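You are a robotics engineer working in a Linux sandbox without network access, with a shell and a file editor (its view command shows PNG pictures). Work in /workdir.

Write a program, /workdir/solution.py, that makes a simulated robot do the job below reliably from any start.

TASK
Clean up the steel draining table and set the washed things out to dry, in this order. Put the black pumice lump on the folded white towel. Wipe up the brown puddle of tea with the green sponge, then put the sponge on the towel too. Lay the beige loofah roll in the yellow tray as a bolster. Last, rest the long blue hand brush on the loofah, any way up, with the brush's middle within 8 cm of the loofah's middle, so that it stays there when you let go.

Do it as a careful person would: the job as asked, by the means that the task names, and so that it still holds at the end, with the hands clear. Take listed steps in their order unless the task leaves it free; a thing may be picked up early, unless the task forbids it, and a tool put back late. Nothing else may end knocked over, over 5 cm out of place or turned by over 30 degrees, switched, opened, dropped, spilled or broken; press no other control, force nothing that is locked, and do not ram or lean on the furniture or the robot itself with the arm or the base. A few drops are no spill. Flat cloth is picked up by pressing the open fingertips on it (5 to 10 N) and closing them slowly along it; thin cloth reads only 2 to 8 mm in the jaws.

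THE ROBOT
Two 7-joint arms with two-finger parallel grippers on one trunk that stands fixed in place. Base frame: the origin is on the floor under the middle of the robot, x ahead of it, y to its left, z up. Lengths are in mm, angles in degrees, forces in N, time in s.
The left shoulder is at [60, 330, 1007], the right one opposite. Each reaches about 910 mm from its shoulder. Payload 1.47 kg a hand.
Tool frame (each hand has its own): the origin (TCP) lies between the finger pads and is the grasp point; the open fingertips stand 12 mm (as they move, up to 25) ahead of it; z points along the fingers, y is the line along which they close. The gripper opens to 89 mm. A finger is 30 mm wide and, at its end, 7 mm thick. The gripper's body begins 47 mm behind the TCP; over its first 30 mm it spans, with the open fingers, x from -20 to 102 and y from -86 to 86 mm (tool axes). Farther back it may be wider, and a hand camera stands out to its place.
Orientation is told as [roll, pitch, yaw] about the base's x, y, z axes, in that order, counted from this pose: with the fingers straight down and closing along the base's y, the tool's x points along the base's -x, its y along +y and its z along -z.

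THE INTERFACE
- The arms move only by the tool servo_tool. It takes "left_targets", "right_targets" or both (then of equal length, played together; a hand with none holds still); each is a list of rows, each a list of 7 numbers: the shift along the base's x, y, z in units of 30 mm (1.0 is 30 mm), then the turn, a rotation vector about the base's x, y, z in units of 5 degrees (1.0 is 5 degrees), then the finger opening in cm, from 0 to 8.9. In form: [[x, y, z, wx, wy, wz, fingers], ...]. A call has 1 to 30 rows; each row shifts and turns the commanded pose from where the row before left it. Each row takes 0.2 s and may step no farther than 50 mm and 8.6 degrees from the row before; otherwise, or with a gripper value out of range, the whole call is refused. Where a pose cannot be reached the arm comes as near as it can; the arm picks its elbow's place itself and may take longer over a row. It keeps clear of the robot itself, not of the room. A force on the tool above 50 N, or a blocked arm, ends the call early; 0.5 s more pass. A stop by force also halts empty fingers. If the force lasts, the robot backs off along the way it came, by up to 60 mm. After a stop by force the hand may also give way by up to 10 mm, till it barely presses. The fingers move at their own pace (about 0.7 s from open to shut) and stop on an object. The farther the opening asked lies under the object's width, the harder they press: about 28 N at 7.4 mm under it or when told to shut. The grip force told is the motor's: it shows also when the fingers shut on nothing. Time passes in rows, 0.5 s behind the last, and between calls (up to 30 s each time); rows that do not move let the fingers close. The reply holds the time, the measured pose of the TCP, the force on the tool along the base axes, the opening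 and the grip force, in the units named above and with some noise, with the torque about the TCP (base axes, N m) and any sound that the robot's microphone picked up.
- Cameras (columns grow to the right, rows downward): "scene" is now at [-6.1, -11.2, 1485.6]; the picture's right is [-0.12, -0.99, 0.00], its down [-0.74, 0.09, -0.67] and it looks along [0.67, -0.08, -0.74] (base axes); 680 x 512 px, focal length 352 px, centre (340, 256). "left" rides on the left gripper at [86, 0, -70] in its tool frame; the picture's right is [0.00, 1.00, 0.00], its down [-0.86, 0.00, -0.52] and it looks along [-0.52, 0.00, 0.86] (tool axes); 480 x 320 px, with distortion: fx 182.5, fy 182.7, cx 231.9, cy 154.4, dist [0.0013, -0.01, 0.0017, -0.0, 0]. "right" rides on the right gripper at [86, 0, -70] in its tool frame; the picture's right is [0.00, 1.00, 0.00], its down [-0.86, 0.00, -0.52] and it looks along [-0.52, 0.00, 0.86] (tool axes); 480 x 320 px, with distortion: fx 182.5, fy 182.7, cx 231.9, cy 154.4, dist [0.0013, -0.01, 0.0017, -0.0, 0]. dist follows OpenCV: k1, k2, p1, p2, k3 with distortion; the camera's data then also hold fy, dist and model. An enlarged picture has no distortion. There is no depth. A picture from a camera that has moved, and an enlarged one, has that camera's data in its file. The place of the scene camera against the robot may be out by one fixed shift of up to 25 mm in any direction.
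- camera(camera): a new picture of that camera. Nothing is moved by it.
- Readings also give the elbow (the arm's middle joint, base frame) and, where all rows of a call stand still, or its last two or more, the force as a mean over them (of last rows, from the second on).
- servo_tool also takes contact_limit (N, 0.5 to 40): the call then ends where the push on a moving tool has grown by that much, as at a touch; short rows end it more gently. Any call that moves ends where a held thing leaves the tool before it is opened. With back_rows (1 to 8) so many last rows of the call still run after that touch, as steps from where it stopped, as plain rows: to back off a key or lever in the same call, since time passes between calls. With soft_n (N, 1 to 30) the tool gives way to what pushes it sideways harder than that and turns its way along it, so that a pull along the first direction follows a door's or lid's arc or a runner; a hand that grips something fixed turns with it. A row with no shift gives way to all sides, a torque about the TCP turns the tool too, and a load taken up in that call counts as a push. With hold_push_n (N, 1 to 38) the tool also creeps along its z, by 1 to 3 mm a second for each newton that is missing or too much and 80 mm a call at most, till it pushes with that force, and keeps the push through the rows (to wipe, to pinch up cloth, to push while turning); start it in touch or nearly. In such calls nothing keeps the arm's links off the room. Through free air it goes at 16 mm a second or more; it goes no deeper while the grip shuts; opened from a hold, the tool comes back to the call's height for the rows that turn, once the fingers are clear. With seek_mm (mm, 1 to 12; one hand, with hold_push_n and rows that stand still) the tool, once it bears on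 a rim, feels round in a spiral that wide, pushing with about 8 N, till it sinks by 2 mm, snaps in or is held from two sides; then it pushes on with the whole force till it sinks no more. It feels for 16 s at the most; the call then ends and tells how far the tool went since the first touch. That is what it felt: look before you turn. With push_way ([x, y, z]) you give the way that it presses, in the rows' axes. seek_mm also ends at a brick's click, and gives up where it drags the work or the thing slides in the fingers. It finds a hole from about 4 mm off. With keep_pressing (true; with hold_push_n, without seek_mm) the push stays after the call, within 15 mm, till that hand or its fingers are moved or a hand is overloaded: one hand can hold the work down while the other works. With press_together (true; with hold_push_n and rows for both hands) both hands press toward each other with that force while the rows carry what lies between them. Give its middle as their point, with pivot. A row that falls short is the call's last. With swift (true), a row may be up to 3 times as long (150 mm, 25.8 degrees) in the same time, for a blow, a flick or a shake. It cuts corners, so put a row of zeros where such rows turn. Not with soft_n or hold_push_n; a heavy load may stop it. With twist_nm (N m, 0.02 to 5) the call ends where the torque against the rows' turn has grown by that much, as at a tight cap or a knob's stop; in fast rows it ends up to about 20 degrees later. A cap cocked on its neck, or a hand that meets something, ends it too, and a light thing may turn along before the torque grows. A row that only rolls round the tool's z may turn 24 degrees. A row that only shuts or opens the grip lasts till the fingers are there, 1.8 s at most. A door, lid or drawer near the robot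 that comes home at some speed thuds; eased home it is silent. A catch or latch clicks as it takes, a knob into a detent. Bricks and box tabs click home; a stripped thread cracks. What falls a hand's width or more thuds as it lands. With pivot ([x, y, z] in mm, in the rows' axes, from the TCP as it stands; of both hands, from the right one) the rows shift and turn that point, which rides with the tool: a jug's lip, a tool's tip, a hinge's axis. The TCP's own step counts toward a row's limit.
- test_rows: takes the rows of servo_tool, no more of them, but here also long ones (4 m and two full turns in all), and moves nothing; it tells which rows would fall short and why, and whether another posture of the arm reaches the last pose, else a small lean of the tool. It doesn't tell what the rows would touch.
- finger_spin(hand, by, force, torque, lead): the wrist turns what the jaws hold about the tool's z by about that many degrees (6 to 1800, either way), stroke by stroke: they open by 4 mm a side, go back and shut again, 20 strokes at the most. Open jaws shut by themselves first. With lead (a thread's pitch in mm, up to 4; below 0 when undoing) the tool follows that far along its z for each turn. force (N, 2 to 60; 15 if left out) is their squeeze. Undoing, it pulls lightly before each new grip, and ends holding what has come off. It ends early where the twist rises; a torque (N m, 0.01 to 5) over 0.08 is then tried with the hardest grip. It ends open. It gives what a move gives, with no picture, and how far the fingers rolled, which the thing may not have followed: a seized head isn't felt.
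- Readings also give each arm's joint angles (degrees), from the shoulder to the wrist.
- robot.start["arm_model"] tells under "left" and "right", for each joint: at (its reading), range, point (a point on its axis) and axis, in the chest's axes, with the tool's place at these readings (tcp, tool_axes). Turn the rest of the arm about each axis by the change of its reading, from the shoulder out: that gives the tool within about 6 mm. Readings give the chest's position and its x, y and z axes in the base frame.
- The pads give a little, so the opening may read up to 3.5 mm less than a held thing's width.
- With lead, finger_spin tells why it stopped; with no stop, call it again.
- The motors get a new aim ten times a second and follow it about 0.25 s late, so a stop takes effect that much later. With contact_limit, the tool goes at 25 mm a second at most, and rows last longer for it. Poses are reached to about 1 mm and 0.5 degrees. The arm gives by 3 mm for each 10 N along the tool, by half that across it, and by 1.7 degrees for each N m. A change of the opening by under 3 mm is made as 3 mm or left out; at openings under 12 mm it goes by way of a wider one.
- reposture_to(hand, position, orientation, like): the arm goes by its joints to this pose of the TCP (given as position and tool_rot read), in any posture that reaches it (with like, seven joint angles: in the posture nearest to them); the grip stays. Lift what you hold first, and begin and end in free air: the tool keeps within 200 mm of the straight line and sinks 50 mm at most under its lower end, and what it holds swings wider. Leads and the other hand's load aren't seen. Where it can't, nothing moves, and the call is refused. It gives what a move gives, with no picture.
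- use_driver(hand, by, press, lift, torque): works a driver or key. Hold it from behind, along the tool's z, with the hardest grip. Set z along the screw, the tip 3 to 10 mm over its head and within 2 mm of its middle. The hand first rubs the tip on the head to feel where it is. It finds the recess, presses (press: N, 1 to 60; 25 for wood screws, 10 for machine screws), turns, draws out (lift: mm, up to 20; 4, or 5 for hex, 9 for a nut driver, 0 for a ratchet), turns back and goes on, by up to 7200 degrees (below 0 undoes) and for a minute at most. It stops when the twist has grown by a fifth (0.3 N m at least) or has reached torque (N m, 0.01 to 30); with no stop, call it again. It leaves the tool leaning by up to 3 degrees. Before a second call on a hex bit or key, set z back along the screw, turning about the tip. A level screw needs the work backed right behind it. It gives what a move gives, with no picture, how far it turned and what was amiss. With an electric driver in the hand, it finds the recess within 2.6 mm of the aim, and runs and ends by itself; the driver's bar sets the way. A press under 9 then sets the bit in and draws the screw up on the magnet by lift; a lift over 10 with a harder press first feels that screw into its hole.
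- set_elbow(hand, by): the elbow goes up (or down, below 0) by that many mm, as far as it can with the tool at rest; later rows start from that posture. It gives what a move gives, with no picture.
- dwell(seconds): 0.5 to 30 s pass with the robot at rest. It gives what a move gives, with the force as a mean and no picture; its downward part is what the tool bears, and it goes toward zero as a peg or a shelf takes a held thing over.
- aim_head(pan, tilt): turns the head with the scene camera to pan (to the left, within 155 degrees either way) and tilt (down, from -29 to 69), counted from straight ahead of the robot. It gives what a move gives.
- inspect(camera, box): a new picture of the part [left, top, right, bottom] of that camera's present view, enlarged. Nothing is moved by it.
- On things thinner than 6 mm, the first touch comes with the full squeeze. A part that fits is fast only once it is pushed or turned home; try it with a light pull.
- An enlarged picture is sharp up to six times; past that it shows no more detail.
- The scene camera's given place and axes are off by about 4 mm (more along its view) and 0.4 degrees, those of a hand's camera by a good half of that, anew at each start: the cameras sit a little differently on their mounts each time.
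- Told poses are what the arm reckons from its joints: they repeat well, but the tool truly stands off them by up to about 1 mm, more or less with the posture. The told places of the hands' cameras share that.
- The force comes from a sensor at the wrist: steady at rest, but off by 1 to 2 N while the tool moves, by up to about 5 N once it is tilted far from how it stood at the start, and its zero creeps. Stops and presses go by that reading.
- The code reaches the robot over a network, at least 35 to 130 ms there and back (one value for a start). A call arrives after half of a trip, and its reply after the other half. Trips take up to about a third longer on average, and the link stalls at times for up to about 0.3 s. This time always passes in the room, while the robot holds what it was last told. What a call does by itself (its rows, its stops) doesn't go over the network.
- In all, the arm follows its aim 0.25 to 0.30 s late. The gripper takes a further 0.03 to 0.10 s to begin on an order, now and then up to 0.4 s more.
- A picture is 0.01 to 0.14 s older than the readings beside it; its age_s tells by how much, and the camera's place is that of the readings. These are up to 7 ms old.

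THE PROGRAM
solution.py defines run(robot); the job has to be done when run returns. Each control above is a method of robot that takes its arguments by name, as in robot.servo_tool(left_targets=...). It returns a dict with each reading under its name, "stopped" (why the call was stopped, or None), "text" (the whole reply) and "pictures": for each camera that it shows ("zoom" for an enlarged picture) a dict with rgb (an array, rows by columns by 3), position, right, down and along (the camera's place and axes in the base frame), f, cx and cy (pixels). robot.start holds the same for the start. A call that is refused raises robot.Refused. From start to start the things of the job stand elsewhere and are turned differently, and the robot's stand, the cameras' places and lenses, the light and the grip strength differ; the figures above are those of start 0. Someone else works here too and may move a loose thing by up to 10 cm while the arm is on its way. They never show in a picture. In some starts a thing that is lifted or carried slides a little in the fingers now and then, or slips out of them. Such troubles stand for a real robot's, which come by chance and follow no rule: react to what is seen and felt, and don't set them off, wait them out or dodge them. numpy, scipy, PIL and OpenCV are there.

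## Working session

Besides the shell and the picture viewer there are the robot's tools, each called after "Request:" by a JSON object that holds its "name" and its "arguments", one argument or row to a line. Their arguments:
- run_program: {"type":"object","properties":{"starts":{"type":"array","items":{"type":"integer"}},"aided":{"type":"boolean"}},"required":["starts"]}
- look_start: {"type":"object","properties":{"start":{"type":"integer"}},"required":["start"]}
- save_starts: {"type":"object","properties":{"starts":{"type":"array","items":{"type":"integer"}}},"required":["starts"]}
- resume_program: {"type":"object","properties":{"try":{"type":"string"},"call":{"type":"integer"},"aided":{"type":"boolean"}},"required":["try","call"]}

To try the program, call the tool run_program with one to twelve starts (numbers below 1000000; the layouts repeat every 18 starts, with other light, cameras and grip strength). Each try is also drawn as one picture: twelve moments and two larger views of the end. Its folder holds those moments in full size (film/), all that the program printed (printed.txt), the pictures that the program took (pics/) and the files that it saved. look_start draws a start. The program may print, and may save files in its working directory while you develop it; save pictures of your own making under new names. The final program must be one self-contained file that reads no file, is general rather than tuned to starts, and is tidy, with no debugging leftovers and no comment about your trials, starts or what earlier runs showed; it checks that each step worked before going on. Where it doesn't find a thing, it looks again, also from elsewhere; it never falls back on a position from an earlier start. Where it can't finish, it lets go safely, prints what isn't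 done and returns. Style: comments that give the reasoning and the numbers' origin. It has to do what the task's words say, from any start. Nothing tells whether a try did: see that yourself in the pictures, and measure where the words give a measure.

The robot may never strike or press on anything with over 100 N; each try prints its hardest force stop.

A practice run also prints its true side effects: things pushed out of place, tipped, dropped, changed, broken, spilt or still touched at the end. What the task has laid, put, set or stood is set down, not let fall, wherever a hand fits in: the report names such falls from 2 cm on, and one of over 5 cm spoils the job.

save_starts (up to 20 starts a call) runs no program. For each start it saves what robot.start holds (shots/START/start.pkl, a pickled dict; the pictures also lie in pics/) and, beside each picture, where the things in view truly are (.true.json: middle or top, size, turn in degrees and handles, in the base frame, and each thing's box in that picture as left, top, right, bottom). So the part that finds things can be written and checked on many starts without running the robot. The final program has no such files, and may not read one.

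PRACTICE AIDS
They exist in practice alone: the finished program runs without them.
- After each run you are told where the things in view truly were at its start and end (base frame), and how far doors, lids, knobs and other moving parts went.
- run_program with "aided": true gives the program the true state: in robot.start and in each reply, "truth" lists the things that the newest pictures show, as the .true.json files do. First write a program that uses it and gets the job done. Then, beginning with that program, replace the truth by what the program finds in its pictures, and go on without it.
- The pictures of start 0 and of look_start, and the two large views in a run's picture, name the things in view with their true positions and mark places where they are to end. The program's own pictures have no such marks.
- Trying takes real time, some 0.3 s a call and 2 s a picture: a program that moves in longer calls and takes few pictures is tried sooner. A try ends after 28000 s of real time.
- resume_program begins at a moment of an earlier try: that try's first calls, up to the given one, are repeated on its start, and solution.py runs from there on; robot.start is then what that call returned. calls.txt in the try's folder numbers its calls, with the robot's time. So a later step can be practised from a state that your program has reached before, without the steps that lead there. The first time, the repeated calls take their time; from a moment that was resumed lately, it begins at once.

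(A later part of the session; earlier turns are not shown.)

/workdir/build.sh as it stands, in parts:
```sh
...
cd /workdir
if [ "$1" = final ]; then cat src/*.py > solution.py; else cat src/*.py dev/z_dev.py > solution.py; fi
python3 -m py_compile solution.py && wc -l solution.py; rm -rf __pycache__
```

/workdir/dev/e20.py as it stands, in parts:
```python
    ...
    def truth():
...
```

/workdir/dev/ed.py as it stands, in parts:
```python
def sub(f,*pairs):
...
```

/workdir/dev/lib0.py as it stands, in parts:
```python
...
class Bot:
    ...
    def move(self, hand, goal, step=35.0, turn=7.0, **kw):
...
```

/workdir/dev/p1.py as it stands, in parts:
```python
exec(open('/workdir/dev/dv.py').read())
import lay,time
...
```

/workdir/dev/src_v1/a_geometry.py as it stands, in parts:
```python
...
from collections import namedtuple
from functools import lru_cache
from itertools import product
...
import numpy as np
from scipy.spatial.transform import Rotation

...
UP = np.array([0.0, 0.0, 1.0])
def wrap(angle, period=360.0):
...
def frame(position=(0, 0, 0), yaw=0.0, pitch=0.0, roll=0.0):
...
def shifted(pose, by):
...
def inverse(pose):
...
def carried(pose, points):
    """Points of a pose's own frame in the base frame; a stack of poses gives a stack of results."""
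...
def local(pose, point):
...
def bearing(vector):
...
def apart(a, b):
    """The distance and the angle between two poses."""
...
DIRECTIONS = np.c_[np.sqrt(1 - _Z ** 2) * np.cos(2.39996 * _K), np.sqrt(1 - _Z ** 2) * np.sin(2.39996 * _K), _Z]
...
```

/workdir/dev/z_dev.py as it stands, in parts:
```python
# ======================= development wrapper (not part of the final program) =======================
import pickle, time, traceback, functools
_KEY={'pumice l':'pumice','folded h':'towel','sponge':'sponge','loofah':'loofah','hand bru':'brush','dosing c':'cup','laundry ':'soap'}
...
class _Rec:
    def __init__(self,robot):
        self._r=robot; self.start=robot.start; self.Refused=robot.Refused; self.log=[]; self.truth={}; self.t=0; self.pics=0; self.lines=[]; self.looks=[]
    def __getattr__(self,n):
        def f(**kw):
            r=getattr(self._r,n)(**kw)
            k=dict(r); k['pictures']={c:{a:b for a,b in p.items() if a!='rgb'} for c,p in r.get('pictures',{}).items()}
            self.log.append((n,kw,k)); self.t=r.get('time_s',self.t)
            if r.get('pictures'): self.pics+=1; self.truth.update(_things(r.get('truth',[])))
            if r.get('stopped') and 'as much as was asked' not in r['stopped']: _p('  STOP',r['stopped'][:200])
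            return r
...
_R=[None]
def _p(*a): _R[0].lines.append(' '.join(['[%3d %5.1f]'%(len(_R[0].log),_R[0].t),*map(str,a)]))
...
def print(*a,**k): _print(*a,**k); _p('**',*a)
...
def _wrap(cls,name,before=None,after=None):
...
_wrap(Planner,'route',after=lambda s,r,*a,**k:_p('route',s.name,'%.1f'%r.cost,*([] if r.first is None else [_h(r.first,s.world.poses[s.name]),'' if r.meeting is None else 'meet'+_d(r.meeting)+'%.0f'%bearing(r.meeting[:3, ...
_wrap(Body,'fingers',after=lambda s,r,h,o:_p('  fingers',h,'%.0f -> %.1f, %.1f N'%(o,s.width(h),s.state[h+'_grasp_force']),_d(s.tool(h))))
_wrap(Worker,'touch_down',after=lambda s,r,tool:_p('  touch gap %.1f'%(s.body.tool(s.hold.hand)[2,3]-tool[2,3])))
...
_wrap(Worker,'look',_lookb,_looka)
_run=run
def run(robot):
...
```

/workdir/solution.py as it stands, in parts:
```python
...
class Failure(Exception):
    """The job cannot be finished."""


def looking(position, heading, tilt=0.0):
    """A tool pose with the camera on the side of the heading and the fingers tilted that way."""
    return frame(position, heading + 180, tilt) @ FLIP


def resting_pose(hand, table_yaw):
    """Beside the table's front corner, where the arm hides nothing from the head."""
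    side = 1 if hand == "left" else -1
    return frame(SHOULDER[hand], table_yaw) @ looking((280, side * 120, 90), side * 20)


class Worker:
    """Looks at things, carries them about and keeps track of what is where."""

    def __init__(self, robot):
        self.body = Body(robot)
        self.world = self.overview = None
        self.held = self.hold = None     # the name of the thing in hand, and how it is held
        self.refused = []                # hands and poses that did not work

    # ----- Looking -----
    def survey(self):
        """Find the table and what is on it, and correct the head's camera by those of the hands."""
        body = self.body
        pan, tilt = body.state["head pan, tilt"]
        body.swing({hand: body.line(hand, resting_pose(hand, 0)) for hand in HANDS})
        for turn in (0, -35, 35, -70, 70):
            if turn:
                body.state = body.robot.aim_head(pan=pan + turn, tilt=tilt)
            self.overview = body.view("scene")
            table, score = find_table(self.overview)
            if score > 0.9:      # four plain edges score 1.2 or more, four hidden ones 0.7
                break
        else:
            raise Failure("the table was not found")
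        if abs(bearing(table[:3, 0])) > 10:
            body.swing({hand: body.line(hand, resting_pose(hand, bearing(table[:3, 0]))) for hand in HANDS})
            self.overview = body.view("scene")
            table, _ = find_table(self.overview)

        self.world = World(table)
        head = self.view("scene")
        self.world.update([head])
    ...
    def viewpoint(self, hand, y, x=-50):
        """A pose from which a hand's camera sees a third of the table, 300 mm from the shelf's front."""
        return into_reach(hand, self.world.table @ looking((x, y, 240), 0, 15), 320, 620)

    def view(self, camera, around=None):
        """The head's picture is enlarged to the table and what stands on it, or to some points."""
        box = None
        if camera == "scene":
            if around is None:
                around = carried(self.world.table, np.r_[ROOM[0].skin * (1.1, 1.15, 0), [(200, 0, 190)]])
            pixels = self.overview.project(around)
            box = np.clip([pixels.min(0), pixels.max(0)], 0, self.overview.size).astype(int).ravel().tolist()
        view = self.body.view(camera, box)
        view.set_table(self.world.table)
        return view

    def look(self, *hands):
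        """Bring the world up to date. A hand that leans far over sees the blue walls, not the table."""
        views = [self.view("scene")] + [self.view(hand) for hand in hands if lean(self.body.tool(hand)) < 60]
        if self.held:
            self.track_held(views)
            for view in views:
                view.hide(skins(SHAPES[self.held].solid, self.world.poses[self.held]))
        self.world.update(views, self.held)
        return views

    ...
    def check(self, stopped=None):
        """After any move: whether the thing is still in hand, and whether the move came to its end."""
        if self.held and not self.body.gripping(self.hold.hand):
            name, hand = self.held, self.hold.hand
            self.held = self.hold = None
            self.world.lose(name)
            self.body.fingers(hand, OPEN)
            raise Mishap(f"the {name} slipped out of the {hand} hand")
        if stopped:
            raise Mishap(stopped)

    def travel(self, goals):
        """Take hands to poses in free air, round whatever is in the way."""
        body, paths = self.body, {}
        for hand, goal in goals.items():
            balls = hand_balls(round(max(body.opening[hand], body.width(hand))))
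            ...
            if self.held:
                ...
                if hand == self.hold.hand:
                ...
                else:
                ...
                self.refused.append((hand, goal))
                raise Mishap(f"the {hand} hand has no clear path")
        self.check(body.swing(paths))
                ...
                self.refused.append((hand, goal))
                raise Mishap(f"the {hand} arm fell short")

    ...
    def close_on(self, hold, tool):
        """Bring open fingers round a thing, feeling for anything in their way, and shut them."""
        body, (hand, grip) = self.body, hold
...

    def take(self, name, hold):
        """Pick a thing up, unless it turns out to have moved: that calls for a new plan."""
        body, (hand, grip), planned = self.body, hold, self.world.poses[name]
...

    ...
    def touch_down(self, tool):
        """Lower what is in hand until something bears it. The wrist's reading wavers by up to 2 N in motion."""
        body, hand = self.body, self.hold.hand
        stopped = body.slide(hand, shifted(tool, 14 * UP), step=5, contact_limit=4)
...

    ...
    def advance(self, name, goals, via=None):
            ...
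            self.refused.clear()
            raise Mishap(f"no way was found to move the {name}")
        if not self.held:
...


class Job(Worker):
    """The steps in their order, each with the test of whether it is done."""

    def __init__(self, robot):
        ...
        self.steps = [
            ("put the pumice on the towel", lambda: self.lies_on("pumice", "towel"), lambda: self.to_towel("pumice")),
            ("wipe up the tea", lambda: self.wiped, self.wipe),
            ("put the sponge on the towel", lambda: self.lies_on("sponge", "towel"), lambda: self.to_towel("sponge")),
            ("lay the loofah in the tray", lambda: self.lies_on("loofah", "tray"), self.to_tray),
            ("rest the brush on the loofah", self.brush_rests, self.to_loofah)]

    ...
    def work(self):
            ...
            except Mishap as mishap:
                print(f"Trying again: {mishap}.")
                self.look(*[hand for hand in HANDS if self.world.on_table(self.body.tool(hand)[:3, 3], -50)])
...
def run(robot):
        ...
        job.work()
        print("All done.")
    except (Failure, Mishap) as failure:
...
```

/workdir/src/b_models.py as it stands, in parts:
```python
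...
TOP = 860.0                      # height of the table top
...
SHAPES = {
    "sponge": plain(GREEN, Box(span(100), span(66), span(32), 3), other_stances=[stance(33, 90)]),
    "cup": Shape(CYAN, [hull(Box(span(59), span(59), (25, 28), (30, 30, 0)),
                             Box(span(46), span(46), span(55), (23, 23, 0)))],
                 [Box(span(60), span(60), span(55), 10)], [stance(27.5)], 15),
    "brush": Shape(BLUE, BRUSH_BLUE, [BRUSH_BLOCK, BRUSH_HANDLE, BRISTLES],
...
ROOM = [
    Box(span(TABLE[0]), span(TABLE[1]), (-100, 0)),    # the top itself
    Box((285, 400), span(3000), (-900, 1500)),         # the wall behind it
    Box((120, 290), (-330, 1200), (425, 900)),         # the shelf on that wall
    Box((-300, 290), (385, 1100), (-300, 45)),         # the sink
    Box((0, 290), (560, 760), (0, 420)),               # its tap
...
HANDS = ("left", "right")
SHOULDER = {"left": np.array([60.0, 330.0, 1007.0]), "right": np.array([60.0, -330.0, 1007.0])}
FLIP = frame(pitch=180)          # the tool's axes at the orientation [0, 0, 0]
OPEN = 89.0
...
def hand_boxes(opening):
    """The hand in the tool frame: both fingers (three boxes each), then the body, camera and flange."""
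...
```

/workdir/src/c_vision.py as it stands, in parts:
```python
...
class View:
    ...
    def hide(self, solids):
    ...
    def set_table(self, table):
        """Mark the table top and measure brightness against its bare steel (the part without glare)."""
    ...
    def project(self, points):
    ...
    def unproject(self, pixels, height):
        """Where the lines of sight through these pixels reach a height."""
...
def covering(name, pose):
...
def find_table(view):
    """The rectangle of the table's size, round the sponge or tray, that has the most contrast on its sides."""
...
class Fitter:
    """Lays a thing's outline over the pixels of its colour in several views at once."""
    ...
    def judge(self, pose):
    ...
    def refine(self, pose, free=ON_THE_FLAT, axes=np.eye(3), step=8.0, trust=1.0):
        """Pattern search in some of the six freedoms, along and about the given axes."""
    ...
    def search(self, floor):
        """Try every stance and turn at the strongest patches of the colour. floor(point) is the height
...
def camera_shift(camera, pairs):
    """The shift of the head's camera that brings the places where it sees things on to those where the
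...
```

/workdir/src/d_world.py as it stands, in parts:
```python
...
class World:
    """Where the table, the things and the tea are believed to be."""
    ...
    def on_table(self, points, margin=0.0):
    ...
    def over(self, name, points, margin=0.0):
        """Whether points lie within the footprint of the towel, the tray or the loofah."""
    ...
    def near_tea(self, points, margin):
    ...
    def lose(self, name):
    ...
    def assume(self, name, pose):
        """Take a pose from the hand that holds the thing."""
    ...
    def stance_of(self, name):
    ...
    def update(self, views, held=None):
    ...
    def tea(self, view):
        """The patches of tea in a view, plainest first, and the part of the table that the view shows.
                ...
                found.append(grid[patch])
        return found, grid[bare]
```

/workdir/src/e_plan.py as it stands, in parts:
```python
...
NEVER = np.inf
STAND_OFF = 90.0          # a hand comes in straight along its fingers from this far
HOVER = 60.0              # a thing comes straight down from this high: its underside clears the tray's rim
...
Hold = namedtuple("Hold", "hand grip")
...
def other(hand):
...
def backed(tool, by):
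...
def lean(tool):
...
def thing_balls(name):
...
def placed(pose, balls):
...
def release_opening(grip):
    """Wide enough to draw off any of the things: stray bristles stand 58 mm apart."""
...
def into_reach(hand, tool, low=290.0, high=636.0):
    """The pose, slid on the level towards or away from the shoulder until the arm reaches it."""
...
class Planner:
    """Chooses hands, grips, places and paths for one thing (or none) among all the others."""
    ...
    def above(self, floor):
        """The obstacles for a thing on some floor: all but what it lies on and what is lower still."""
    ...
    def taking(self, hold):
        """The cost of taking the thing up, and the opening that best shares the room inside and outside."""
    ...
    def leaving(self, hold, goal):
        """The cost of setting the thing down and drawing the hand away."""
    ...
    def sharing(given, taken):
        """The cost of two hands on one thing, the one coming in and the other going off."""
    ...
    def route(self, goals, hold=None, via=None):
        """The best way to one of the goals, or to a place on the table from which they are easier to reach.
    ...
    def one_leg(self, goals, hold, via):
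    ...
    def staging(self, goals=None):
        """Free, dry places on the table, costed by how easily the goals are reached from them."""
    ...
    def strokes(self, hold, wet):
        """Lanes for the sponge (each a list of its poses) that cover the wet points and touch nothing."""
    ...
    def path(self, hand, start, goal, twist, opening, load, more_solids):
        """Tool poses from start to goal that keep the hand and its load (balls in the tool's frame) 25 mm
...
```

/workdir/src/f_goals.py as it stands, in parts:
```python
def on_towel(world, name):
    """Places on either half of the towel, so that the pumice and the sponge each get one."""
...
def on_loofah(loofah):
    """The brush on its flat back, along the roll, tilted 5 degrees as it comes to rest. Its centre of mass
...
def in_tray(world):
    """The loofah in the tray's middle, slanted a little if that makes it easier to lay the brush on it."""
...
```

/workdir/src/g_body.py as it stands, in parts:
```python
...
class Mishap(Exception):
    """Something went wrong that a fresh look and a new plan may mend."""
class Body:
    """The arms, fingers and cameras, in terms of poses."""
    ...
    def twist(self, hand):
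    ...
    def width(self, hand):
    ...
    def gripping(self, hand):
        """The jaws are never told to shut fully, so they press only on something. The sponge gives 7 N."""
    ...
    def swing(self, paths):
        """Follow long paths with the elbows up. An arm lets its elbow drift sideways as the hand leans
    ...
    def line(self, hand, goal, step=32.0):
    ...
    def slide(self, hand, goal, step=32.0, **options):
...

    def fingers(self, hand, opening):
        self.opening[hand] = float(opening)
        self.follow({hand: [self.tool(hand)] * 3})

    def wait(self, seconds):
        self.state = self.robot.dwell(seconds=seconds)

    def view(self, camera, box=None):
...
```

```bash
cd /workdir && cat > /tmp/ed4.py <<'EOF'
import sys; sys.path.insert(0,'/workdir/dev')
from ed import sub
sub('src/g_body.py',
('''    def fingers(self, hand, opening):
        self.opening[hand] = float(opening)
        self.follow({hand: [self.tool(hand)] * 3})

    def wait(self, seconds):
        self.state = self.robot.dwell(seconds=seconds)
''','''    def fingers(self, hand, opening, step=OPEN):
        """Open or shut a hand. If it opens in small steps, what it lets go settles between the pads."""
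        self.opening[hand] = float(opening)
        widths = [*np.arange(self.width(hand) + step, opening, step).tolist(), *[self.opening[hand]] * 2]
        self.state = self.robot.servo_tool(**{f"{hand}_targets": [[0] * 6 + [width / 10] for width in widths]})

    def folded_over(self, hand):
        return self.state[f"{hand}_joint angles"][5] < 0

    def unfold(self, hand):
        """Bring the arm into its usual posture, with the elbow up and the wrist bent down."""
        self.state = self.robot.reposture_to(hand=hand, position=self.state[f"{hand}_position"],
                                             orientation=self.state[f"{hand}_tool_rot"],
                                             like=[0, -25, 0, 115, 0, 90, 0])
        return self.state["stopped"]
'''))
sub('src/d_world.py',
('''        return found, grid[bare]''','''        return found, grid[bare]

    def recheck_tea(self, view):
        """What is left of the puddle or has been smeared from it. A part that is hidden is still wet."""
        patches, bare = self.tea(view)
        hidden = cKDTree(bare).query(self.wet)[0] > 3
        self.wet = np.vstack([self.wet[hidden], *(patch for patch in patches if self.near_tea(patch, 30))])'''))
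sub('src/a_geometry.py',('from scipy.spatial.transform','from scipy.spatial import cKDTree\nfrom scipy.spatial.transform'))
EOF
python3 /tmp/ed4.py
cat > src/h_job.py <<'EOF'


# ---------------------------------------------------------------------------------------------------
# The job
# ---------------------------------------------------------------------------------------------------

class Failure(Exception):
    """The job cannot be finished."""


def looking(position, heading, tilt=0.0):
    """A tool pose with the camera on the side of the heading and the fingers tilted that way."""
    return frame(position, heading + 180, tilt) @ FLIP


def resting_pose(hand, table_yaw):
    """Beside the table's front corner, where the arm hides nothing from the head."""
    side = 1 if hand == "left" else -1
    return frame(SHOULDER[hand], table_yaw) @ looking((280, side * 120, 90), side * 20)


def nearly(a, b, distance, angle):
    return np.less(apart(a, b), (distance, angle)).all()


class Worker:
    """Looks at things, carries them about and keeps track of what is where."""

    def __init__(self, robot):
        self.body = Body(robot)
        self.world = self.overview = None
        self.held = self.hold = None     # the name of the thing in hand, and how it is held
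        self.laid = {}                   # on what each thing was set down; one that fell is not in here
        self.refused = []                # hands and poses that did not work

    # ----- Looking -----

    def survey(self):
        """Find the table and what is on it, and correct the head's camera by those of the hands."""
        body = self.body
        pan, tilt = body.state["head pan, tilt"]
        body.swing({hand: body.line(hand, resting_pose(hand, 0)) for hand in HANDS})
        for turn in (0, -35, 35, -70, 70):
            if turn:
                body.state = body.robot.aim_head(pan=pan + turn, tilt=tilt)
            self.overview = body.view("scene")
            table, score = find_table(self.overview)
            if score > 0.9:      # four plain edges score 1.2 or more, four hidden ones 0.7
                break
        else:
            raise Failure("the table was not found")
        if abs(bearing(table[:3, 0])) > 10:
            body.swing({hand: body.line(hand, resting_pose(hand, bearing(table[:3, 0]))) for hand in HANDS})
            self.overview = body.view("scene")
            table, _ = find_table(self.overview)

        self.world = World(table)
        head = self.view("scene")
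        self.world.update([head])
        self.travel({"left": self.viewpoint("left", 170), "right": self.viewpoint("right", -190)})
        views = [self.view(hand) for hand in HANDS]
        pairs = []
        for view, name in product(views, ("sponge", "cup", "tray", "loofah", "brush")):
            if name in self.world.poses:
                seen = Fitter(name, [view], self.world.poses).refine(self.world.poses[name], step=16)
                if seen.fit > 0.6 and seen.seen > 0.7:
                    pairs.append((self.world.poses[name][:3, 3], seen.pose[:3, 3]))
        if len(pairs) >= 3:
            middle = head.project(table[None, :3, 3])
            body.head_shift = camera_shift(head.position, pairs)
            head.position += body.head_shift
            self.world = World(frame(head.unproject(middle, TOP)[0], bearing(table[:3, 0])))
        for view in (head, *views):
            view.set_table(self.world.table)
        self.world.update([head, *views])

    def viewpoint(self, hand, y, x=-50):
        """A pose from which a hand's camera sees a third of the table, 300 mm from the shelf's front."""
        return into_reach(hand, self.world.table @ looking((x, y, 240), 0, 15), 320, 620)

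    def view(self, camera, around=None):
        """The head's picture is enlarged to the table and what stands on it, or to some points."""
        box = None
        if camera == "scene":
            if around is None:
                around = carried(self.world.table, np.r_[ROOM[0].skin * (1.1, 1.15, 0), [(200, 0, 190)]])
            pixels = self.overview.project(around)
            box = np.clip([pixels.min(0), pixels.max(0)], 0, self.overview.size).astype(int).ravel().tolist()
        view = self.body.view(camera, box)
        view.set_table(self.world.table)
        return view

    def look(self, *hands):
        """Bring the world up to date. A hand that leans far over sees the blue walls, not the table."""
        views = [self.view("scene")] + [self.view(hand) for hand in hands if lean(self.body.tool(hand)) < 60]
        if self.held:
            self.track_held(views)
            for view in views:
                view.hide(covering(self.held, self.world.poses[self.held]))
        self.world.update(views, self.held)
        return views

    def track_held(self, views):
        """A thing can slide between the pads only in their plane: two shifts and a turn. The two small
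        things need no watching, since they are set down by touch with room to spare all round."""
        tool = self.body.tool(self.hold.hand)
        pose = tool @ inverse(self.hold.grip.tool)
        if self.held in ("loofah", "brush"):
            fitter = Fitter(self.held, views, {})
            slides = [tool @ frame((x, 0, z), pitch=pitch) @ inverse(self.hold.grip.tool)
                      for x, z, pitch in product((0, -10, 10), (0, -10, 10), range(-36, 37, 6))]
            seen = max((fitter.refine(start, ("x", "z", "pitch"), tool[:3, :3], step=4)
                        for start in (pose, max(slides, key=fitter.score))), key=lambda found: fitter.score(found.pose))
            if seen.fit > max(0.5, fitter.judge(pose).fit + 0.1) and seen.seen > 0.5:
                pose = seen.pose
        self.world.assume(self.held, pose)
        self.hold = Hold(self.hold.hand, self.hold.grip._replace(tool=inverse(pose) @ tool))

    def look_round(self):
        """Look from one place after another, for as long as the caller goes on. What is in hand stays
        over the table meanwhile, and the other hand out of its way."""
        movers = [self.hold.hand] if self.held else HANDS
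        self.rest(*([other(self.hold.hand)] if self.held else HANDS))
        yield self.look()
        for hand, y, x in (("left", 60, -80), ("right", -200, -50), ("left", 270, -50), ("right", -20, 20)):
            if hand in movers:
                self.rest(other(hand))
                self.travel({hand: self.viewpoint(hand, y, x)})
                yield self.look(hand)

    def find(self, *names):
        """Make sure of where some things are. One that stays hidden is taken to be where it last was."""
        missing = set(names) - set(self.world.poses if self.held else self.world.fresh)
        for _ in self.look_round() if missing else ():
            missing -= self.world.fresh
            if not missing:
                break
        for name in names:
            if name not in self.world.poses:
                raise Failure(f"the {name} cannot be found")

    def gauge_loofah(self, above):
        """The brush stays on the roll only within 5 mm of its ridge, and hides it from straight above.
        So the carrying hand looks from both sides, which also cancels the pull of the roll's shadow."""
        hand, views = self.hold.hand, []
        for side in (1, -1):
            self.travel({hand: into_reach(hand, shifted(above, side * 110 * above[:3, 1] + 20 * UP))})
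            views += self.look(hand)[1:]
        if views and "loofah" in self.world.poses:
            seen = Fitter("loofah", views, {"tray": self.world.poses["tray"]}).refine(self.world.poses["loofah"], step=4)
            if seen.fit > 0.5 and seen.seen > 0.5:
                self.world.poses["loofah"] = seen.pose
                self.world.exact.add("loofah")

    # ----- Moving -----

    def planner(self, name):
        return Planner(self.world, name, self.refused)

    def refuse(self, hand, tool, problem):
        self.refused.append((hand, tool))
        raise Mishap(problem)

    def check(self, stopped=None):
        """After any move: whether the thing is still in hand, and whether the move came to its end."""
        if self.held and not self.body.gripping(self.hold.hand):
            name, (hand, grip) = self.held, self.hold
            self.held = self.hold = None
            self.world.lose(name)
            self.body.fingers(hand, min(grip.width + 10, OPEN))
            self.draw_back(hand)
            raise Mishap(f"the {name} slipped out of the {hand} hand")
        if stopped:
            raise Mishap(stopped)

    def travel(self, goals):
        """Take hands to poses in free air, round whatever is in the way."""
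        body, paths = self.body, {}
        for hand, goal in goals.items():
            load = np.zeros((0, 4))
            solids = [(body.tool(other(hand)), box) for box in hand_boxes(body.width(other(hand)))]
            if self.held and hand == self.hold.hand:
                load = placed(inverse(self.hold.grip.tool), thing_balls(self.held))
            elif self.held:
                pose = body.tool(self.hold.hand) @ inverse(self.hold.grip.tool)
                solids += [(pose, box) for box in SHAPES[self.held].solid]
            paths[hand] = self.planner(self.held).path(hand, body.tool(hand), goal, body.twist(hand),
                                                       max(body.opening[hand], body.width(hand)), load, solids)
            if paths[hand] is None:
                self.refuse(hand, goal, f"the {hand} hand has no clear path")
        self.check(body.swing(paths))

    def approach(self, hand, goal, purpose):
        """Take one hand exactly to a pose in free air; purpose is the pose that it is to go on to."""
        body = self.body
        if body.folded_over(hand):       # that costs 150 mm of reach
            self.travel({hand: shifted(self.viewpoint(hand, SHOULDER[hand][1] / 3, -200), 60 * UP)})
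            self.check(body.unfold(hand))
        try:
            self.travel({hand: goal})
        except Mishap:
            self.refused.append((hand, purpose))
            raise
        if 2 < apart(body.tool(hand), goal)[0] < 25:     # a load may have kept the hand from it
            self.check(body.slide(hand, goal))
        if not nearly(body.tool(hand), goal, 8, 4):
            self.refuse(hand, purpose, f"the {hand} arm fell short")

    def rest(self, *hands):
        goals = {hand: resting_pose(hand, bearing(self.world.table[:3, 0])) for hand in hands}
        goals = {hand: goal for hand, goal in goals.items() if apart(self.body.tool(hand), goal)[0] > 40}
        if goals:
            self.travel(goals)

    def draw_back(self, hand):
        self.body.slide(hand, into_reach(hand, backed(self.body.tool(hand), STAND_OFF), 260, 645), step=15)

    def close_on(self, hold, tool):
        """Bring open fingers round a thing, feeling for anything in their way, and shut them."""
        body, (hand, grip) = self.body, hold
        stopped = body.slide(hand, backed(tool, 55)) or body.slide(hand, tool, step=6, contact_limit=6)
        if apart(body.tool(hand), tool)[0] > 6:
            problem = stopped or f"the {hand} arm fell short"
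        else:
            opening, before = body.opening[hand], body.tool(hand)
            body.fingers(hand, grip.squeeze)
            # Pads that bear on a slope, or on the wrong part, push the hand away or stay too far apart.
            if body.gripping(hand) and body.width(hand) < grip.width + 8 and nearly(body.tool(hand), before, 6, 4):
                return
            problem = f"the {hand} hand got no proper hold"
            body.fingers(hand, opening)
        self.draw_back(hand)
        self.refuse(hand, tool, problem)

    def take(self, name, hold):
        """Pick a thing up, unless it turns out to have moved: that calls for a new plan."""
        body, (hand, grip), planned = self.body, hold, self.world.poses[name]
        self.rest(other(hand))
        body.opening[hand] = OPEN
        self.approach(hand, into_reach(hand, backed(planned @ grip.tool, STAND_OFF + 10)), planned @ grip.tool)
        self.look(hand)
        if name not in self.world.fresh:
            self.refuse(hand, planned @ grip.tool, f"the {name} is not to be seen where it was")
        pose = self.world.poses[name]
        cost, opening = self.planner(name).taking(hold)
        if cost == NEVER or not nearly(pose, planned, 20, 25):
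            return
        body.fingers(hand, opening)
        self.laid.pop(name, None)
        self.close_on(hold, pose @ grip.tool)
        self.held, self.hold = name, hold
        self.check(body.slide(hand, into_reach(hand, shifted(body.tool(hand), 50 * UP), 260, 645), step=12))

    def hand_over(self, meeting, taker):
        """Pass the thing to the other hand, unless it turns out to have slid too far for the grip chosen."""
        body, giver = self.body, self.hold.hand
        self.rest(taker.hand)
        self.approach(giver, meeting @ self.hold.grip.tool, meeting @ self.hold.grip.tool)
        body.opening[taker.hand] = min(taker.grip.width + 33, OPEN)
        self.approach(taker.hand, backed(meeting @ taker.grip.tool, STAND_OFF), meeting @ taker.grip.tool)
        self.look()
        pose = self.world.poses[self.held]
        if Planner.sharing(self.hold.grip, taker.grip) == NEVER or not nearly(pose, meeting, 30, 20):
            return
        self.close_on(taker, pose @ taker.grip.tool)
        body.fingers(giver, min(self.hold.grip.width + 33, OPEN))
        self.hold = taker
        self.draw_back(giver)
        self.check()
        self.rest(giver)

    def touch_down(self, tool):
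        """Lower what is in hand until something bears it. The wrist's reading wavers by up to 2 N in motion.
        A thing that has slid down in the fingers touches early; the tray's rim would be 36 mm early."""
        body, hand = self.body, self.hold.hand
        stopped = body.slide(hand, shifted(tool, 14 * UP), step=5, contact_limit=4) \
            or body.slide(hand, shifted(tool, -16 * UP), step=2, contact_limit=2.5)
        self.check()
        if not stopped or body.tool(hand)[2, 3] - tool[2, 3] > 25:
            self.check(body.slide(hand, into_reach(hand, shifted(tool, HOVER * UP))))
            self.refuse(hand, tool, f"the {self.held} met {'something' if stopped else 'nothing'} on its way down")

    def put(self, goal):
        """Set the thing down at a goal, unless what it is to lie on turns out to have moved far."""
        body, world, name, hand = self.body, self.world, self.held, self.hold.hand
        bearer = world.poses.get(goal.bearer, world.table)
        tool = goal.pose @ self.hold.grip.tool
        self.rest(other(hand))
        if goal.bearer == "loofah":
            self.gauge_loofah(shifted(tool, HOVER * UP))
        self.approach(hand, into_reach(hand, shifted(tool, HOVER * UP)), tool)
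        self.look(hand)
        now = world.poses.get(goal.bearer, world.table)
        goal = goal._replace(pose=now @ inverse(bearer) @ goal.pose)
        if not nearly(now, bearer, 20, 15) or self.planner(name).leaving(self.hold, goal) == NEVER:
            return
        tool = goal.pose @ self.hold.grip.tool
        self.check(body.slide(hand, shifted(tool, 42 * UP)))
        self.touch_down(tool)
        body.fingers(hand, release_opening(self.hold.grip), step=5)
        world.assume(name, goal.pose)
        self.held = self.hold = None
        self.laid[name] = goal.bearer
        self.draw_back(hand)
        self.look(hand)
        self.find(name)

    def follow(self, name, route):
        """Take the next step of a route."""
        if route.cost == NEVER:
            self.refused.clear()
            raise Mishap(f"no way was found to move the {name}")
        if not self.held:
            self.take(name, route.first)
        elif route.meeting is not None:
            self.hand_over(route.meeting, route.last)
        else:
            self.put(route.goal)

    def advance(self, name, goals, via=None):
        self.follow(name, self.planner(name).route(goals, self.hold, via))

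    def set_aside(self):
        """Free the hand by laying what it holds on a clear part of the table."""
        planner = self.planner(self.held)
        self.follow(self.held, planner.one_leg(planner.staging(), self.hold, None))


Step = namedtuple("Step", "words thing done work")


class Job(Worker):
    """The steps in their order, each with the test of whether it is done."""

    def __init__(self, robot):
        super().__init__(robot)
        self.wipes = 0
        self.steps = [
            Step("put the pumice on the towel", "pumice", lambda: self.lies_on("pumice", "towel"), self.pumice_to_towel),
            Step("wipe up the tea", "sponge", self.dry, self.wipe),
            Step("put the sponge on the towel", "sponge", lambda: self.lies_on("sponge", "towel"), self.sponge_to_towel),
            Step("lay the loofah in the tray", "loofah", lambda: self.lies_on("loofah", "tray"), self.loofah_to_tray),
            Step("rest the brush on the loofah", "brush", self.brush_rests, self.brush_to_loofah)]

    def lies_on(self, name, bearer, margin=20):
        """It was set down there, and its middle is still well within the bearer's outline."""
        return self.laid.get(name) == bearer and name in self.world.poses \
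            and self.world.over(bearer, self.world.poses[name][:3, 3], margin)

    def dry(self):
        return self.wipes > 0 and not len(self.world.wet)

    def brush_rests(self):
        """On the roll, its middle is 60 mm higher than the roll's; anywhere else, 10 mm at most."""
        if not self.lies_on("brush", "loofah", -10):
            return False
        offset = self.world.poses["brush"][:3, 3] - self.world.poses["loofah"][:3, 3]
        return offset[2] > 45 and np.linalg.norm(offset) < 78

    def pumice_to_towel(self):
        self.find("pumice", "towel")
        self.advance("pumice", on_towel(self.world, "pumice"))

    def sponge_to_towel(self, via=None):
        self.find("sponge", "towel")
        self.advance("sponge", on_towel(self.world, "sponge"), via)

    def loofah_to_tray(self):
        self.find("loofah", "tray")
        self.advance("loofah", in_tray(self.world))

    def brush_to_loofah(self):
        self.find("brush", "loofah", "tray")
        self.advance("brush", on_loofah(self.world.poses["loofah"]))

    def find_tea(self):
        """The puddle is the plainest patch; it covers some 4000 square mm, a stain a tenth of that at most."""
        for views in self.look_round():
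            for view in views:
                patches, _ = self.world.tea(view)
                if patches and len(patches[0]) > 100:
                    self.world.wet = patches[0]
                    return
        raise Failure("the tea cannot be found")

    def wipe(self):
        """Fetch the sponge, or wipe with it once over all that is wet and look at the result."""
        body, world = self.body, self.world
        if not self.held:
            self.find("sponge")
            return self.sponge_to_towel([frame(world.wet.mean(0), yaw) @ world.stance_of("sponge")
                                         for yaw in range(0, 360, 30)])
        if self.wipes == 6:
            raise Failure("the tea does not come off")
        hand, grip = self.hold
        self.rest(other(hand))
        self.look(hand)
        for lane in self.planner("sponge").strokes(self.hold, world.wet):
            tools = [pose @ grip.tool for pose in lane]
            self.approach(hand, shifted(tools[0], 35 * UP), tools[0])
            self.touch_down(tools[0])
            # 6 N flattens the sponge on the steel and still leaves the fingertips off it.
            self.check(body.follow({hand: tools + tools[-2::-1]}, hold_push_n=6, push_way=[0, 0, -1]))
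            self.check(body.slide(hand, shifted(body.tool(hand), 40 * UP), step=15))
        self.wipes += 1
        aside = 200 * np.sign(SHOULDER[hand][1]) * world.table[:3, 1] + 90 * UP
        self.travel({hand: into_reach(hand, shifted(body.tool(hand), aside))})
        self.look()
        world.recheck_tea(self.view("scene", world.wet.mean(0) + 110 * DIRECTIONS * (1, 1, 0)))

    def undone(self):
        return [step for step in self.steps if not step.done()]

    def next_move(self):
        """Do the next part of the first step that is not done. Returns whether the job is finished."""
        if not self.wipes and not len(self.world.wet):
            self.find_tea()
        elif not self.undone():
            self.rest(*HANDS)
            self.look()
            self.find("pumice", "sponge", "brush")
            self.rest(*HANDS)
            return not self.undone()
        elif self.held in (None, self.undone()[0].thing):
            self.undone()[0].work()
        else:
            self.set_aside()
        return False

    def wind_up(self):
        """Leave the table safe: nothing in hand, and the hands clear of it."""
        if self.held:
            self.set_aside()
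            return False
        self.rest(*HANDS)
        return True

    def persist(self, move, tries):
        """Make moves until one reports the end, with a fresh look after every mishap."""
        for _ in range(tries):
            try:
                if move():
                    return True
            except (Mishap, self.body.robot.Refused) as mishap:
                print(f"Trying again: {mishap}.")
                self.look(*[hand for hand in HANDS if self.world.on_table(self.body.tool(hand)[:3, 3], -50)])
        return False


def run(robot):
    job = Job(robot)
    try:
        job.survey()
        if job.persist(job.next_move, 60):       # the job takes some 14 moves when nothing goes wrong
            print("All done.")
            return
        print("Giving up after too many tries.")
    except (Failure, Mishap, robot.Refused) as failure:
        print(f"Giving up: {failure}.")
    if job.world:
        with suppress(Failure):
            job.persist(job.wind_up, 8)
    print(f"Not done: {'; '.join(step.words for step in job.undone()) or 'the last check'}.")
EOF
python3 - <<'EOF'
import sys; sys.path.insert(0,'/workdir/dev')
from ed import sub
sub('src/a_geometry.py',('from functools','from contextlib import suppress\nfrom functools'))
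sub('dev/z_dev.py',("after=lambda s,r,h,o:_p(","after=lambda s,r,h,o,step=0:_p("),
("            if r.get('stopped') and","""            m=re.search(r'hardest press of base, trunk or arm so far: ([0-9.]+)',r.get('text',''))
            if m and float(m.group(1))>self.press+0.5: self.press=float(m.group(1)); _p('  PRESS',self.press)
            if r.get('stopped') and"""),
("self.lines=[]; self.looks=[]","self.lines=[]; self.looks=[]; self.press=0"),
("import pickle, time,","import re, pickle, time,"),
("_run=run","""def _gauge(s,r,above):
    T=_R[0].truth.get('loofah'); P=s.world.poses.get('loofah')
    if T and P is not None: _p('  gauge along %.1f lateral %.1f yaw %.1f'%(*local(frame(T[0],T[1]),P[:3,3])[:2],wrap(bearing(P[:3,0])-T[1],180)))
_wrap(Worker,'gauge_loofah',after=_gauge)
_wrap(Body,'unfold',after=lambda s,r,h:_p('  UNFOLD',h,s.state[h+'_joint angles']))
def _tb(s,views): s._g=s.hold.grip.tool
def _ta(s,r,views):
    d=apart(s._g,s.hold.grip.tool)
    if d[0]>0.1 or d[1]>0.1: _p('  slid %.1f mm %.1f deg'%d)
_wrap(Worker,'track_held',_tb,_ta)
_run=run"""))
EOF
./build.sh
```

```text
1750 solution.py
```

Request:
{"name": "run_program", "arguments": {
  "starts": [2,10,14],
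  "aided": true
}}

```text
start 2: the program ran to its end; ended at 507 s after 246 calls; force stops 0; side effects: none; picture: runs/039_start2/film.png
truly, at the start (base frame, mm): pumice lump middle [560.0, 173.0, 874.0], turned 102.0 degrees; folded hand towel middle [741.0, -306.0, 887.0], turned -21.0 degrees; sponge middle [500.0, -120.0, 876.0]; loofah middle [685.0, 183.0, 891.0], turned 175.0 degrees; pocket finds tray inside top [713.0, 18.0, 864.0], turned -5.0 degrees; hand brush middle [788.0, -129.0, 899.0], turned 1.0 degrees; dosing cup middle [563.0, 250.0, 888.0], turned 180.0 degrees
truly, at the end (base frame, mm): pumice lump middle [712.0, -290.0, 929.0], turned 14.0 degrees; folded hand towel middle [741.0, -306.0, 887.0], turned -21.0 degrees; sponge middle [792.0, -326.0, 931.0]; loofah middle [713.0, 15.0, 895.0], turned 174.0 degrees; hand brush middle [512.0, -21.0, 899.0], turned 90.0 degrees; dosing cup middle [563.0, 250.0, 888.0], turned 180.0 degrees
truly, parts that move: sensor soap dispenser power button slides from 0 (shut) to 3 (open) mm: -0 at the start, -0 to -0 on the way, -0 at the end; sensor soap dispenser pump rod slides from 0 (shut) to 13 (open) mm: -0 at the start, -0 to -0 on the way, -0 at the end
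ng again: no way was found to move the brush.
Trying again: no way was found to move the brush.
Trying again: no way was found to move the brush.
Trying again: no way was found to move the brush.
Trying again: no way was found to move the brush.
Trying again: no way was found to move the brush.
Trying again: no way was found to move the brush.
Trying again: no way was found to move the brush.
Trying again: no way was found to move the brush.
Trying again: no way was found to move the brush.
Trying again: no way was found to move the brush.
Trying again: no way was found to move the brush.
Trying again: no way was found to move the brush.
Trying again: no way was found to move the brush.
Trying again: no way was found to move the brush.
Trying again: no way was found to move the brush.
Trying again: no way was found to move the brush.
Trying again: no way was found to move the brush.
Trying again: no way was found to move the brush.
Trying again: no way was found to move the brush.
Trying again: no way was found to move the brush.
Trying again: no way was found to move the brush.
Trying again: no way was found to move the brush.
Trying again: no way was found to move the brush.
Trying again: no way was found to move the brush.
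Trying again: no way was found to move the brush.
Trying again: no way was found to move the brush.
Trying again: no way was found to move the brush.
Trying again: no way was found to move the brush.
Trying again: no way was found to move the brush.
Trying again: no way was found to move the brush.
Trying again: no way was found to move the brush.
Trying again: no way was found to move the brush.
Trying again: no way was found to move the brush.
Trying again: no way was found to move the brush.
Trying again: no way was found to move the brush.
Trying again: no way was found to move the brush.
Trying again: no way was found to move the brush.
Trying again: no way was found to move the brush.
Trying again: no way was found to move the brush.
Trying again: no way was found to move the brush.
Trying again: no way was found to move the brush.
Trying again: no way was found to move the brush.
Trying again: no way was found to move the brush.
Trying again: no way was found to move the brush.
Trying again: no way was found to move the brush.
Trying again: no way was found to move the brush.
Trying again: no way was found to move the brush.
Giving up after too many tries.
Not done: rest the brush on the loofah.
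cpu 250 s, sim 507 s, 246 calls

start 10: the program ran to its end; ended at 495 s after 207 calls; force stops 0; side effects: none; picture: runs/039_start10/film.png
truly, at the start (base frame, mm): pumice lump middle [569.0, -54.0, 874.0], turned 132.0 degrees; folded hand towel middle [243.0, -549.0, 887.0], turned -130.0 degrees; sponge middle [340.0, -368.0, 876.0]; loofah middle [713.0, -245.0, 891.0], turned 11.0 degrees; pocket finds tray inside top [538.0, -354.0, 864.0], turned -141.0 degrees; hand brush middle [497.0, -713.0, 899.0], turned 90.0 degrees; pocket finds tray middle [538.0, -354.0, 880.0], turned -141.0 degrees; laundry soap middle [689.0, -562.0, 878.0], turned -135.0 degrees; dosing cup middle [640.0, -145.0, 888.0], turned 135.0 degrees
truly, at the end (base frame, mm): pumice lump middle [221.0, -593.0, 929.0], turned -65.0 degrees; folded hand towel middle [243.0, -549.0, 887.0], turned -130.0 degrees; sponge middle [278.0, -514.0, 931.0]; loofah middle [539.0, -355.0, 895.0], turned 40.0 degrees; pocket finds tray inside top [538.0, -354.0, 864.0], turned -141.0 degrees; hand brush middle [388.0, -683.0, 899.0], turned 45.0 degrees
truly, parts that move: sensor soap dispenser power button slides from 0 (shut) to 3 (open) mm: -0 at the start, -0 to -0 on the way, -0 at the end; sensor soap dispenser pump rod slides from 0 (shut) to 13 (open) mm: -0 at the start, -0 to -0 on the way, -0 at the end; cold tap turns from 0 (shut) to 85 (open) degrees: -0 at the start, -0 to -0 on the way, -0 at the end
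again: no way was found to move the brush.
Trying again: no way was found to move the brush.
Trying again: no way was found to move the brush.
Trying again: no way was found to move the brush.
Trying again: no way was found to move the brush.
Trying again: the right hand has no clear path.
Trying again: the right hand has no clear path.
Trying again: the right hand has no clear path.
Trying again: the right hand has no clear path.
Trying again: the right hand has no clear path.
Trying again: the right hand has no clear path.
Trying again: no way was found to move the brush.
Trying again: the right hand has no clear path.
Trying again: the right hand has no clear path.
Trying again: the right hand has no clear path.
Trying again: the right hand has no clear path.
Trying again: the right hand has no clear path.
Trying again: the right hand has no clear path.
Trying again: no way was found to move the brush.
Trying again: the right hand has no clear path.
Trying again: the right hand has no clear path.
Trying again: the right hand has no clear path.
Trying again: the right hand has no clear path.
Trying again: the right hand has no clear path.
Trying again: the right hand has no clear path.
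Trying again: no way was found to move the brush.
Trying again: the right hand has no clear path.
Trying again: the right hand has no clear path.
Trying again: the right hand has no clear path.
Trying again: the right hand has no clear path.
Trying again: the right hand has no clear path.
Trying again: the right hand has no clear path.
Trying again: no way was found to move the brush.
Trying again: the right hand has no clear path.
Trying again: the right hand has no clear path.
Trying again: the right hand has no clear path.
Trying again: the right hand has no clear path.
Trying again: the right hand has no clear path.
Trying again: the right hand has no clear path.
Trying again: no way was found to move the brush.
Trying again: the right hand has no clear path.
Trying again: the right hand has no clear path.
Trying again: the right hand has no clear path.
Trying again: the right hand has no clear path.
Trying again: the right hand has no clear path.
Trying again: the right hand has no clear path.
Trying again: no way was found to move the brush.
Trying again: the right hand has no clear path.
Trying again: the right hand has no clear path.
Giving up after too many tries.
Not done: put the pumice on the towel; rest the brush on the loofah.
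cpu 311 s, sim 495 s, 207 calls

start 14: the program ran to its end; ended at 532 s after 250 calls; force stops 0; side effects: none; picture: runs/039_start14/film.png
truly, at the start (base frame, mm): pumice lump middle [470.0, 243.0, 874.0], turned -74.0 degrees; folded hand towel middle [714.0, -242.0, 887.0], turned 1.0 degrees; sponge middle [500.0, -70.0, 876.0]; loofah middle [711.0, 230.0, 891.0], turned 180.0 degrees; pocket finds tray inside top [701.0, 80.0, 864.0], turned -90.0 degrees; hand brush middle [777.0, -93.0, 899.0], turned -9.0 degrees; dosing cup middle [557.0, 300.0, 888.0], turned 180.0 degrees; pocket finds tray middle [701.0, 80.0, 880.0], turned -90.0 degrees
truly, at the end (base frame, mm): pumice lump middle [664.0, -240.0, 929.0], turned -174.0 degrees; folded hand towel middle [714.0, -242.0, 887.0], turned 1.0 degrees; sponge middle [764.0, -239.0, 931.0]; loofah middle [701.0, 82.0, 895.0], turned 98.0 degrees; pocket finds tray inside top [701.0, 80.0, 864.0], turned -90.0 degrees; hand brush middle [514.0, 6.0, 899.0], turned 90.0 degrees; dosing cup middle [557.0, 300.0, 888.0], turned 180.0 degrees
truly, parts that move: sensor soap dispenser pump rod slides from 0 (shut) to 13 (open) mm: -0 at the start, -0 to -0 on the way, -0 at the end; sensor soap dispenser power button slides from 0 (shut) to 3 (open) mm: -0 at the start, -0 to -0 on the way, -0 at the end; cold tap turns from 0 (shut) to 85 (open) degrees: -0 at the start, -0 to -0 on the way, -0 at the end
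ng again: no way was found to move the brush.
Trying again: no way was found to move the brush.
Trying again: no way was found to move the brush.
Trying again: no way was found to move the brush.
Trying again: no way was found to move the brush.
Trying again: no way was found to move the brush.
Trying again: no way was found to move the brush.
Trying again: no way was found to move the brush.
Trying again: no way was found to move the brush.
Trying again: no way was found to move the brush.
Trying again: no way was found to move the brush.
Trying again: no way was found to move the brush.
Trying again: no way was found to move the brush.
Trying again: no way was found to move the brush.
Trying again: no way was found to move the brush.
Trying again: no way was found to move the brush.
Trying again: no way was found to move the brush.
Trying again: no way was found to move the brush.
Trying again: no way was found to move the brush.
Trying again: no way was found to move the brush.
Trying again: no way was found to move the brush.
Trying again: no way was found to move the brush.
Trying again: no way was found to move the brush.
Trying again: no way was found to move the brush.
Trying again: no way was found to move the brush.
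Trying again: no way was found to move the brush.
Trying again: no way was found to move the brush.
Trying again: no way was found to move the brush.
Trying again: no way was found to move the brush.
Trying again: no way was found to move the brush.
Trying again: no way was found to move the brush.
Trying again: no way was found to move the brush.
Trying again: no way was found to move the brush.
Trying again: no way was found to move the brush.
Trying again: no way was found to move the brush.
Trying again: no way was found to move the brush.
Trying again: no way was found to move the brush.
Trying again: no way was found to move the brush.
Trying again: no way was found to move the brush.
Trying again: no way was found to move the brush.
Trying again: no way was found to move the brush.
Trying again: no way was found to move the brush.
Trying again: no way was found to move the brush.
Trying again: no way was found to move the brush.
Trying again: no way was found to move the brush.
Trying again: no way was found to move the brush.
Trying again: no way was found to move the brush.
Trying again: no way was found to move the brush.
Giving up after too many tries.
Not done: rest the brush on the loofah.
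cpu 251 s, sim 532 s, 250 calls
```

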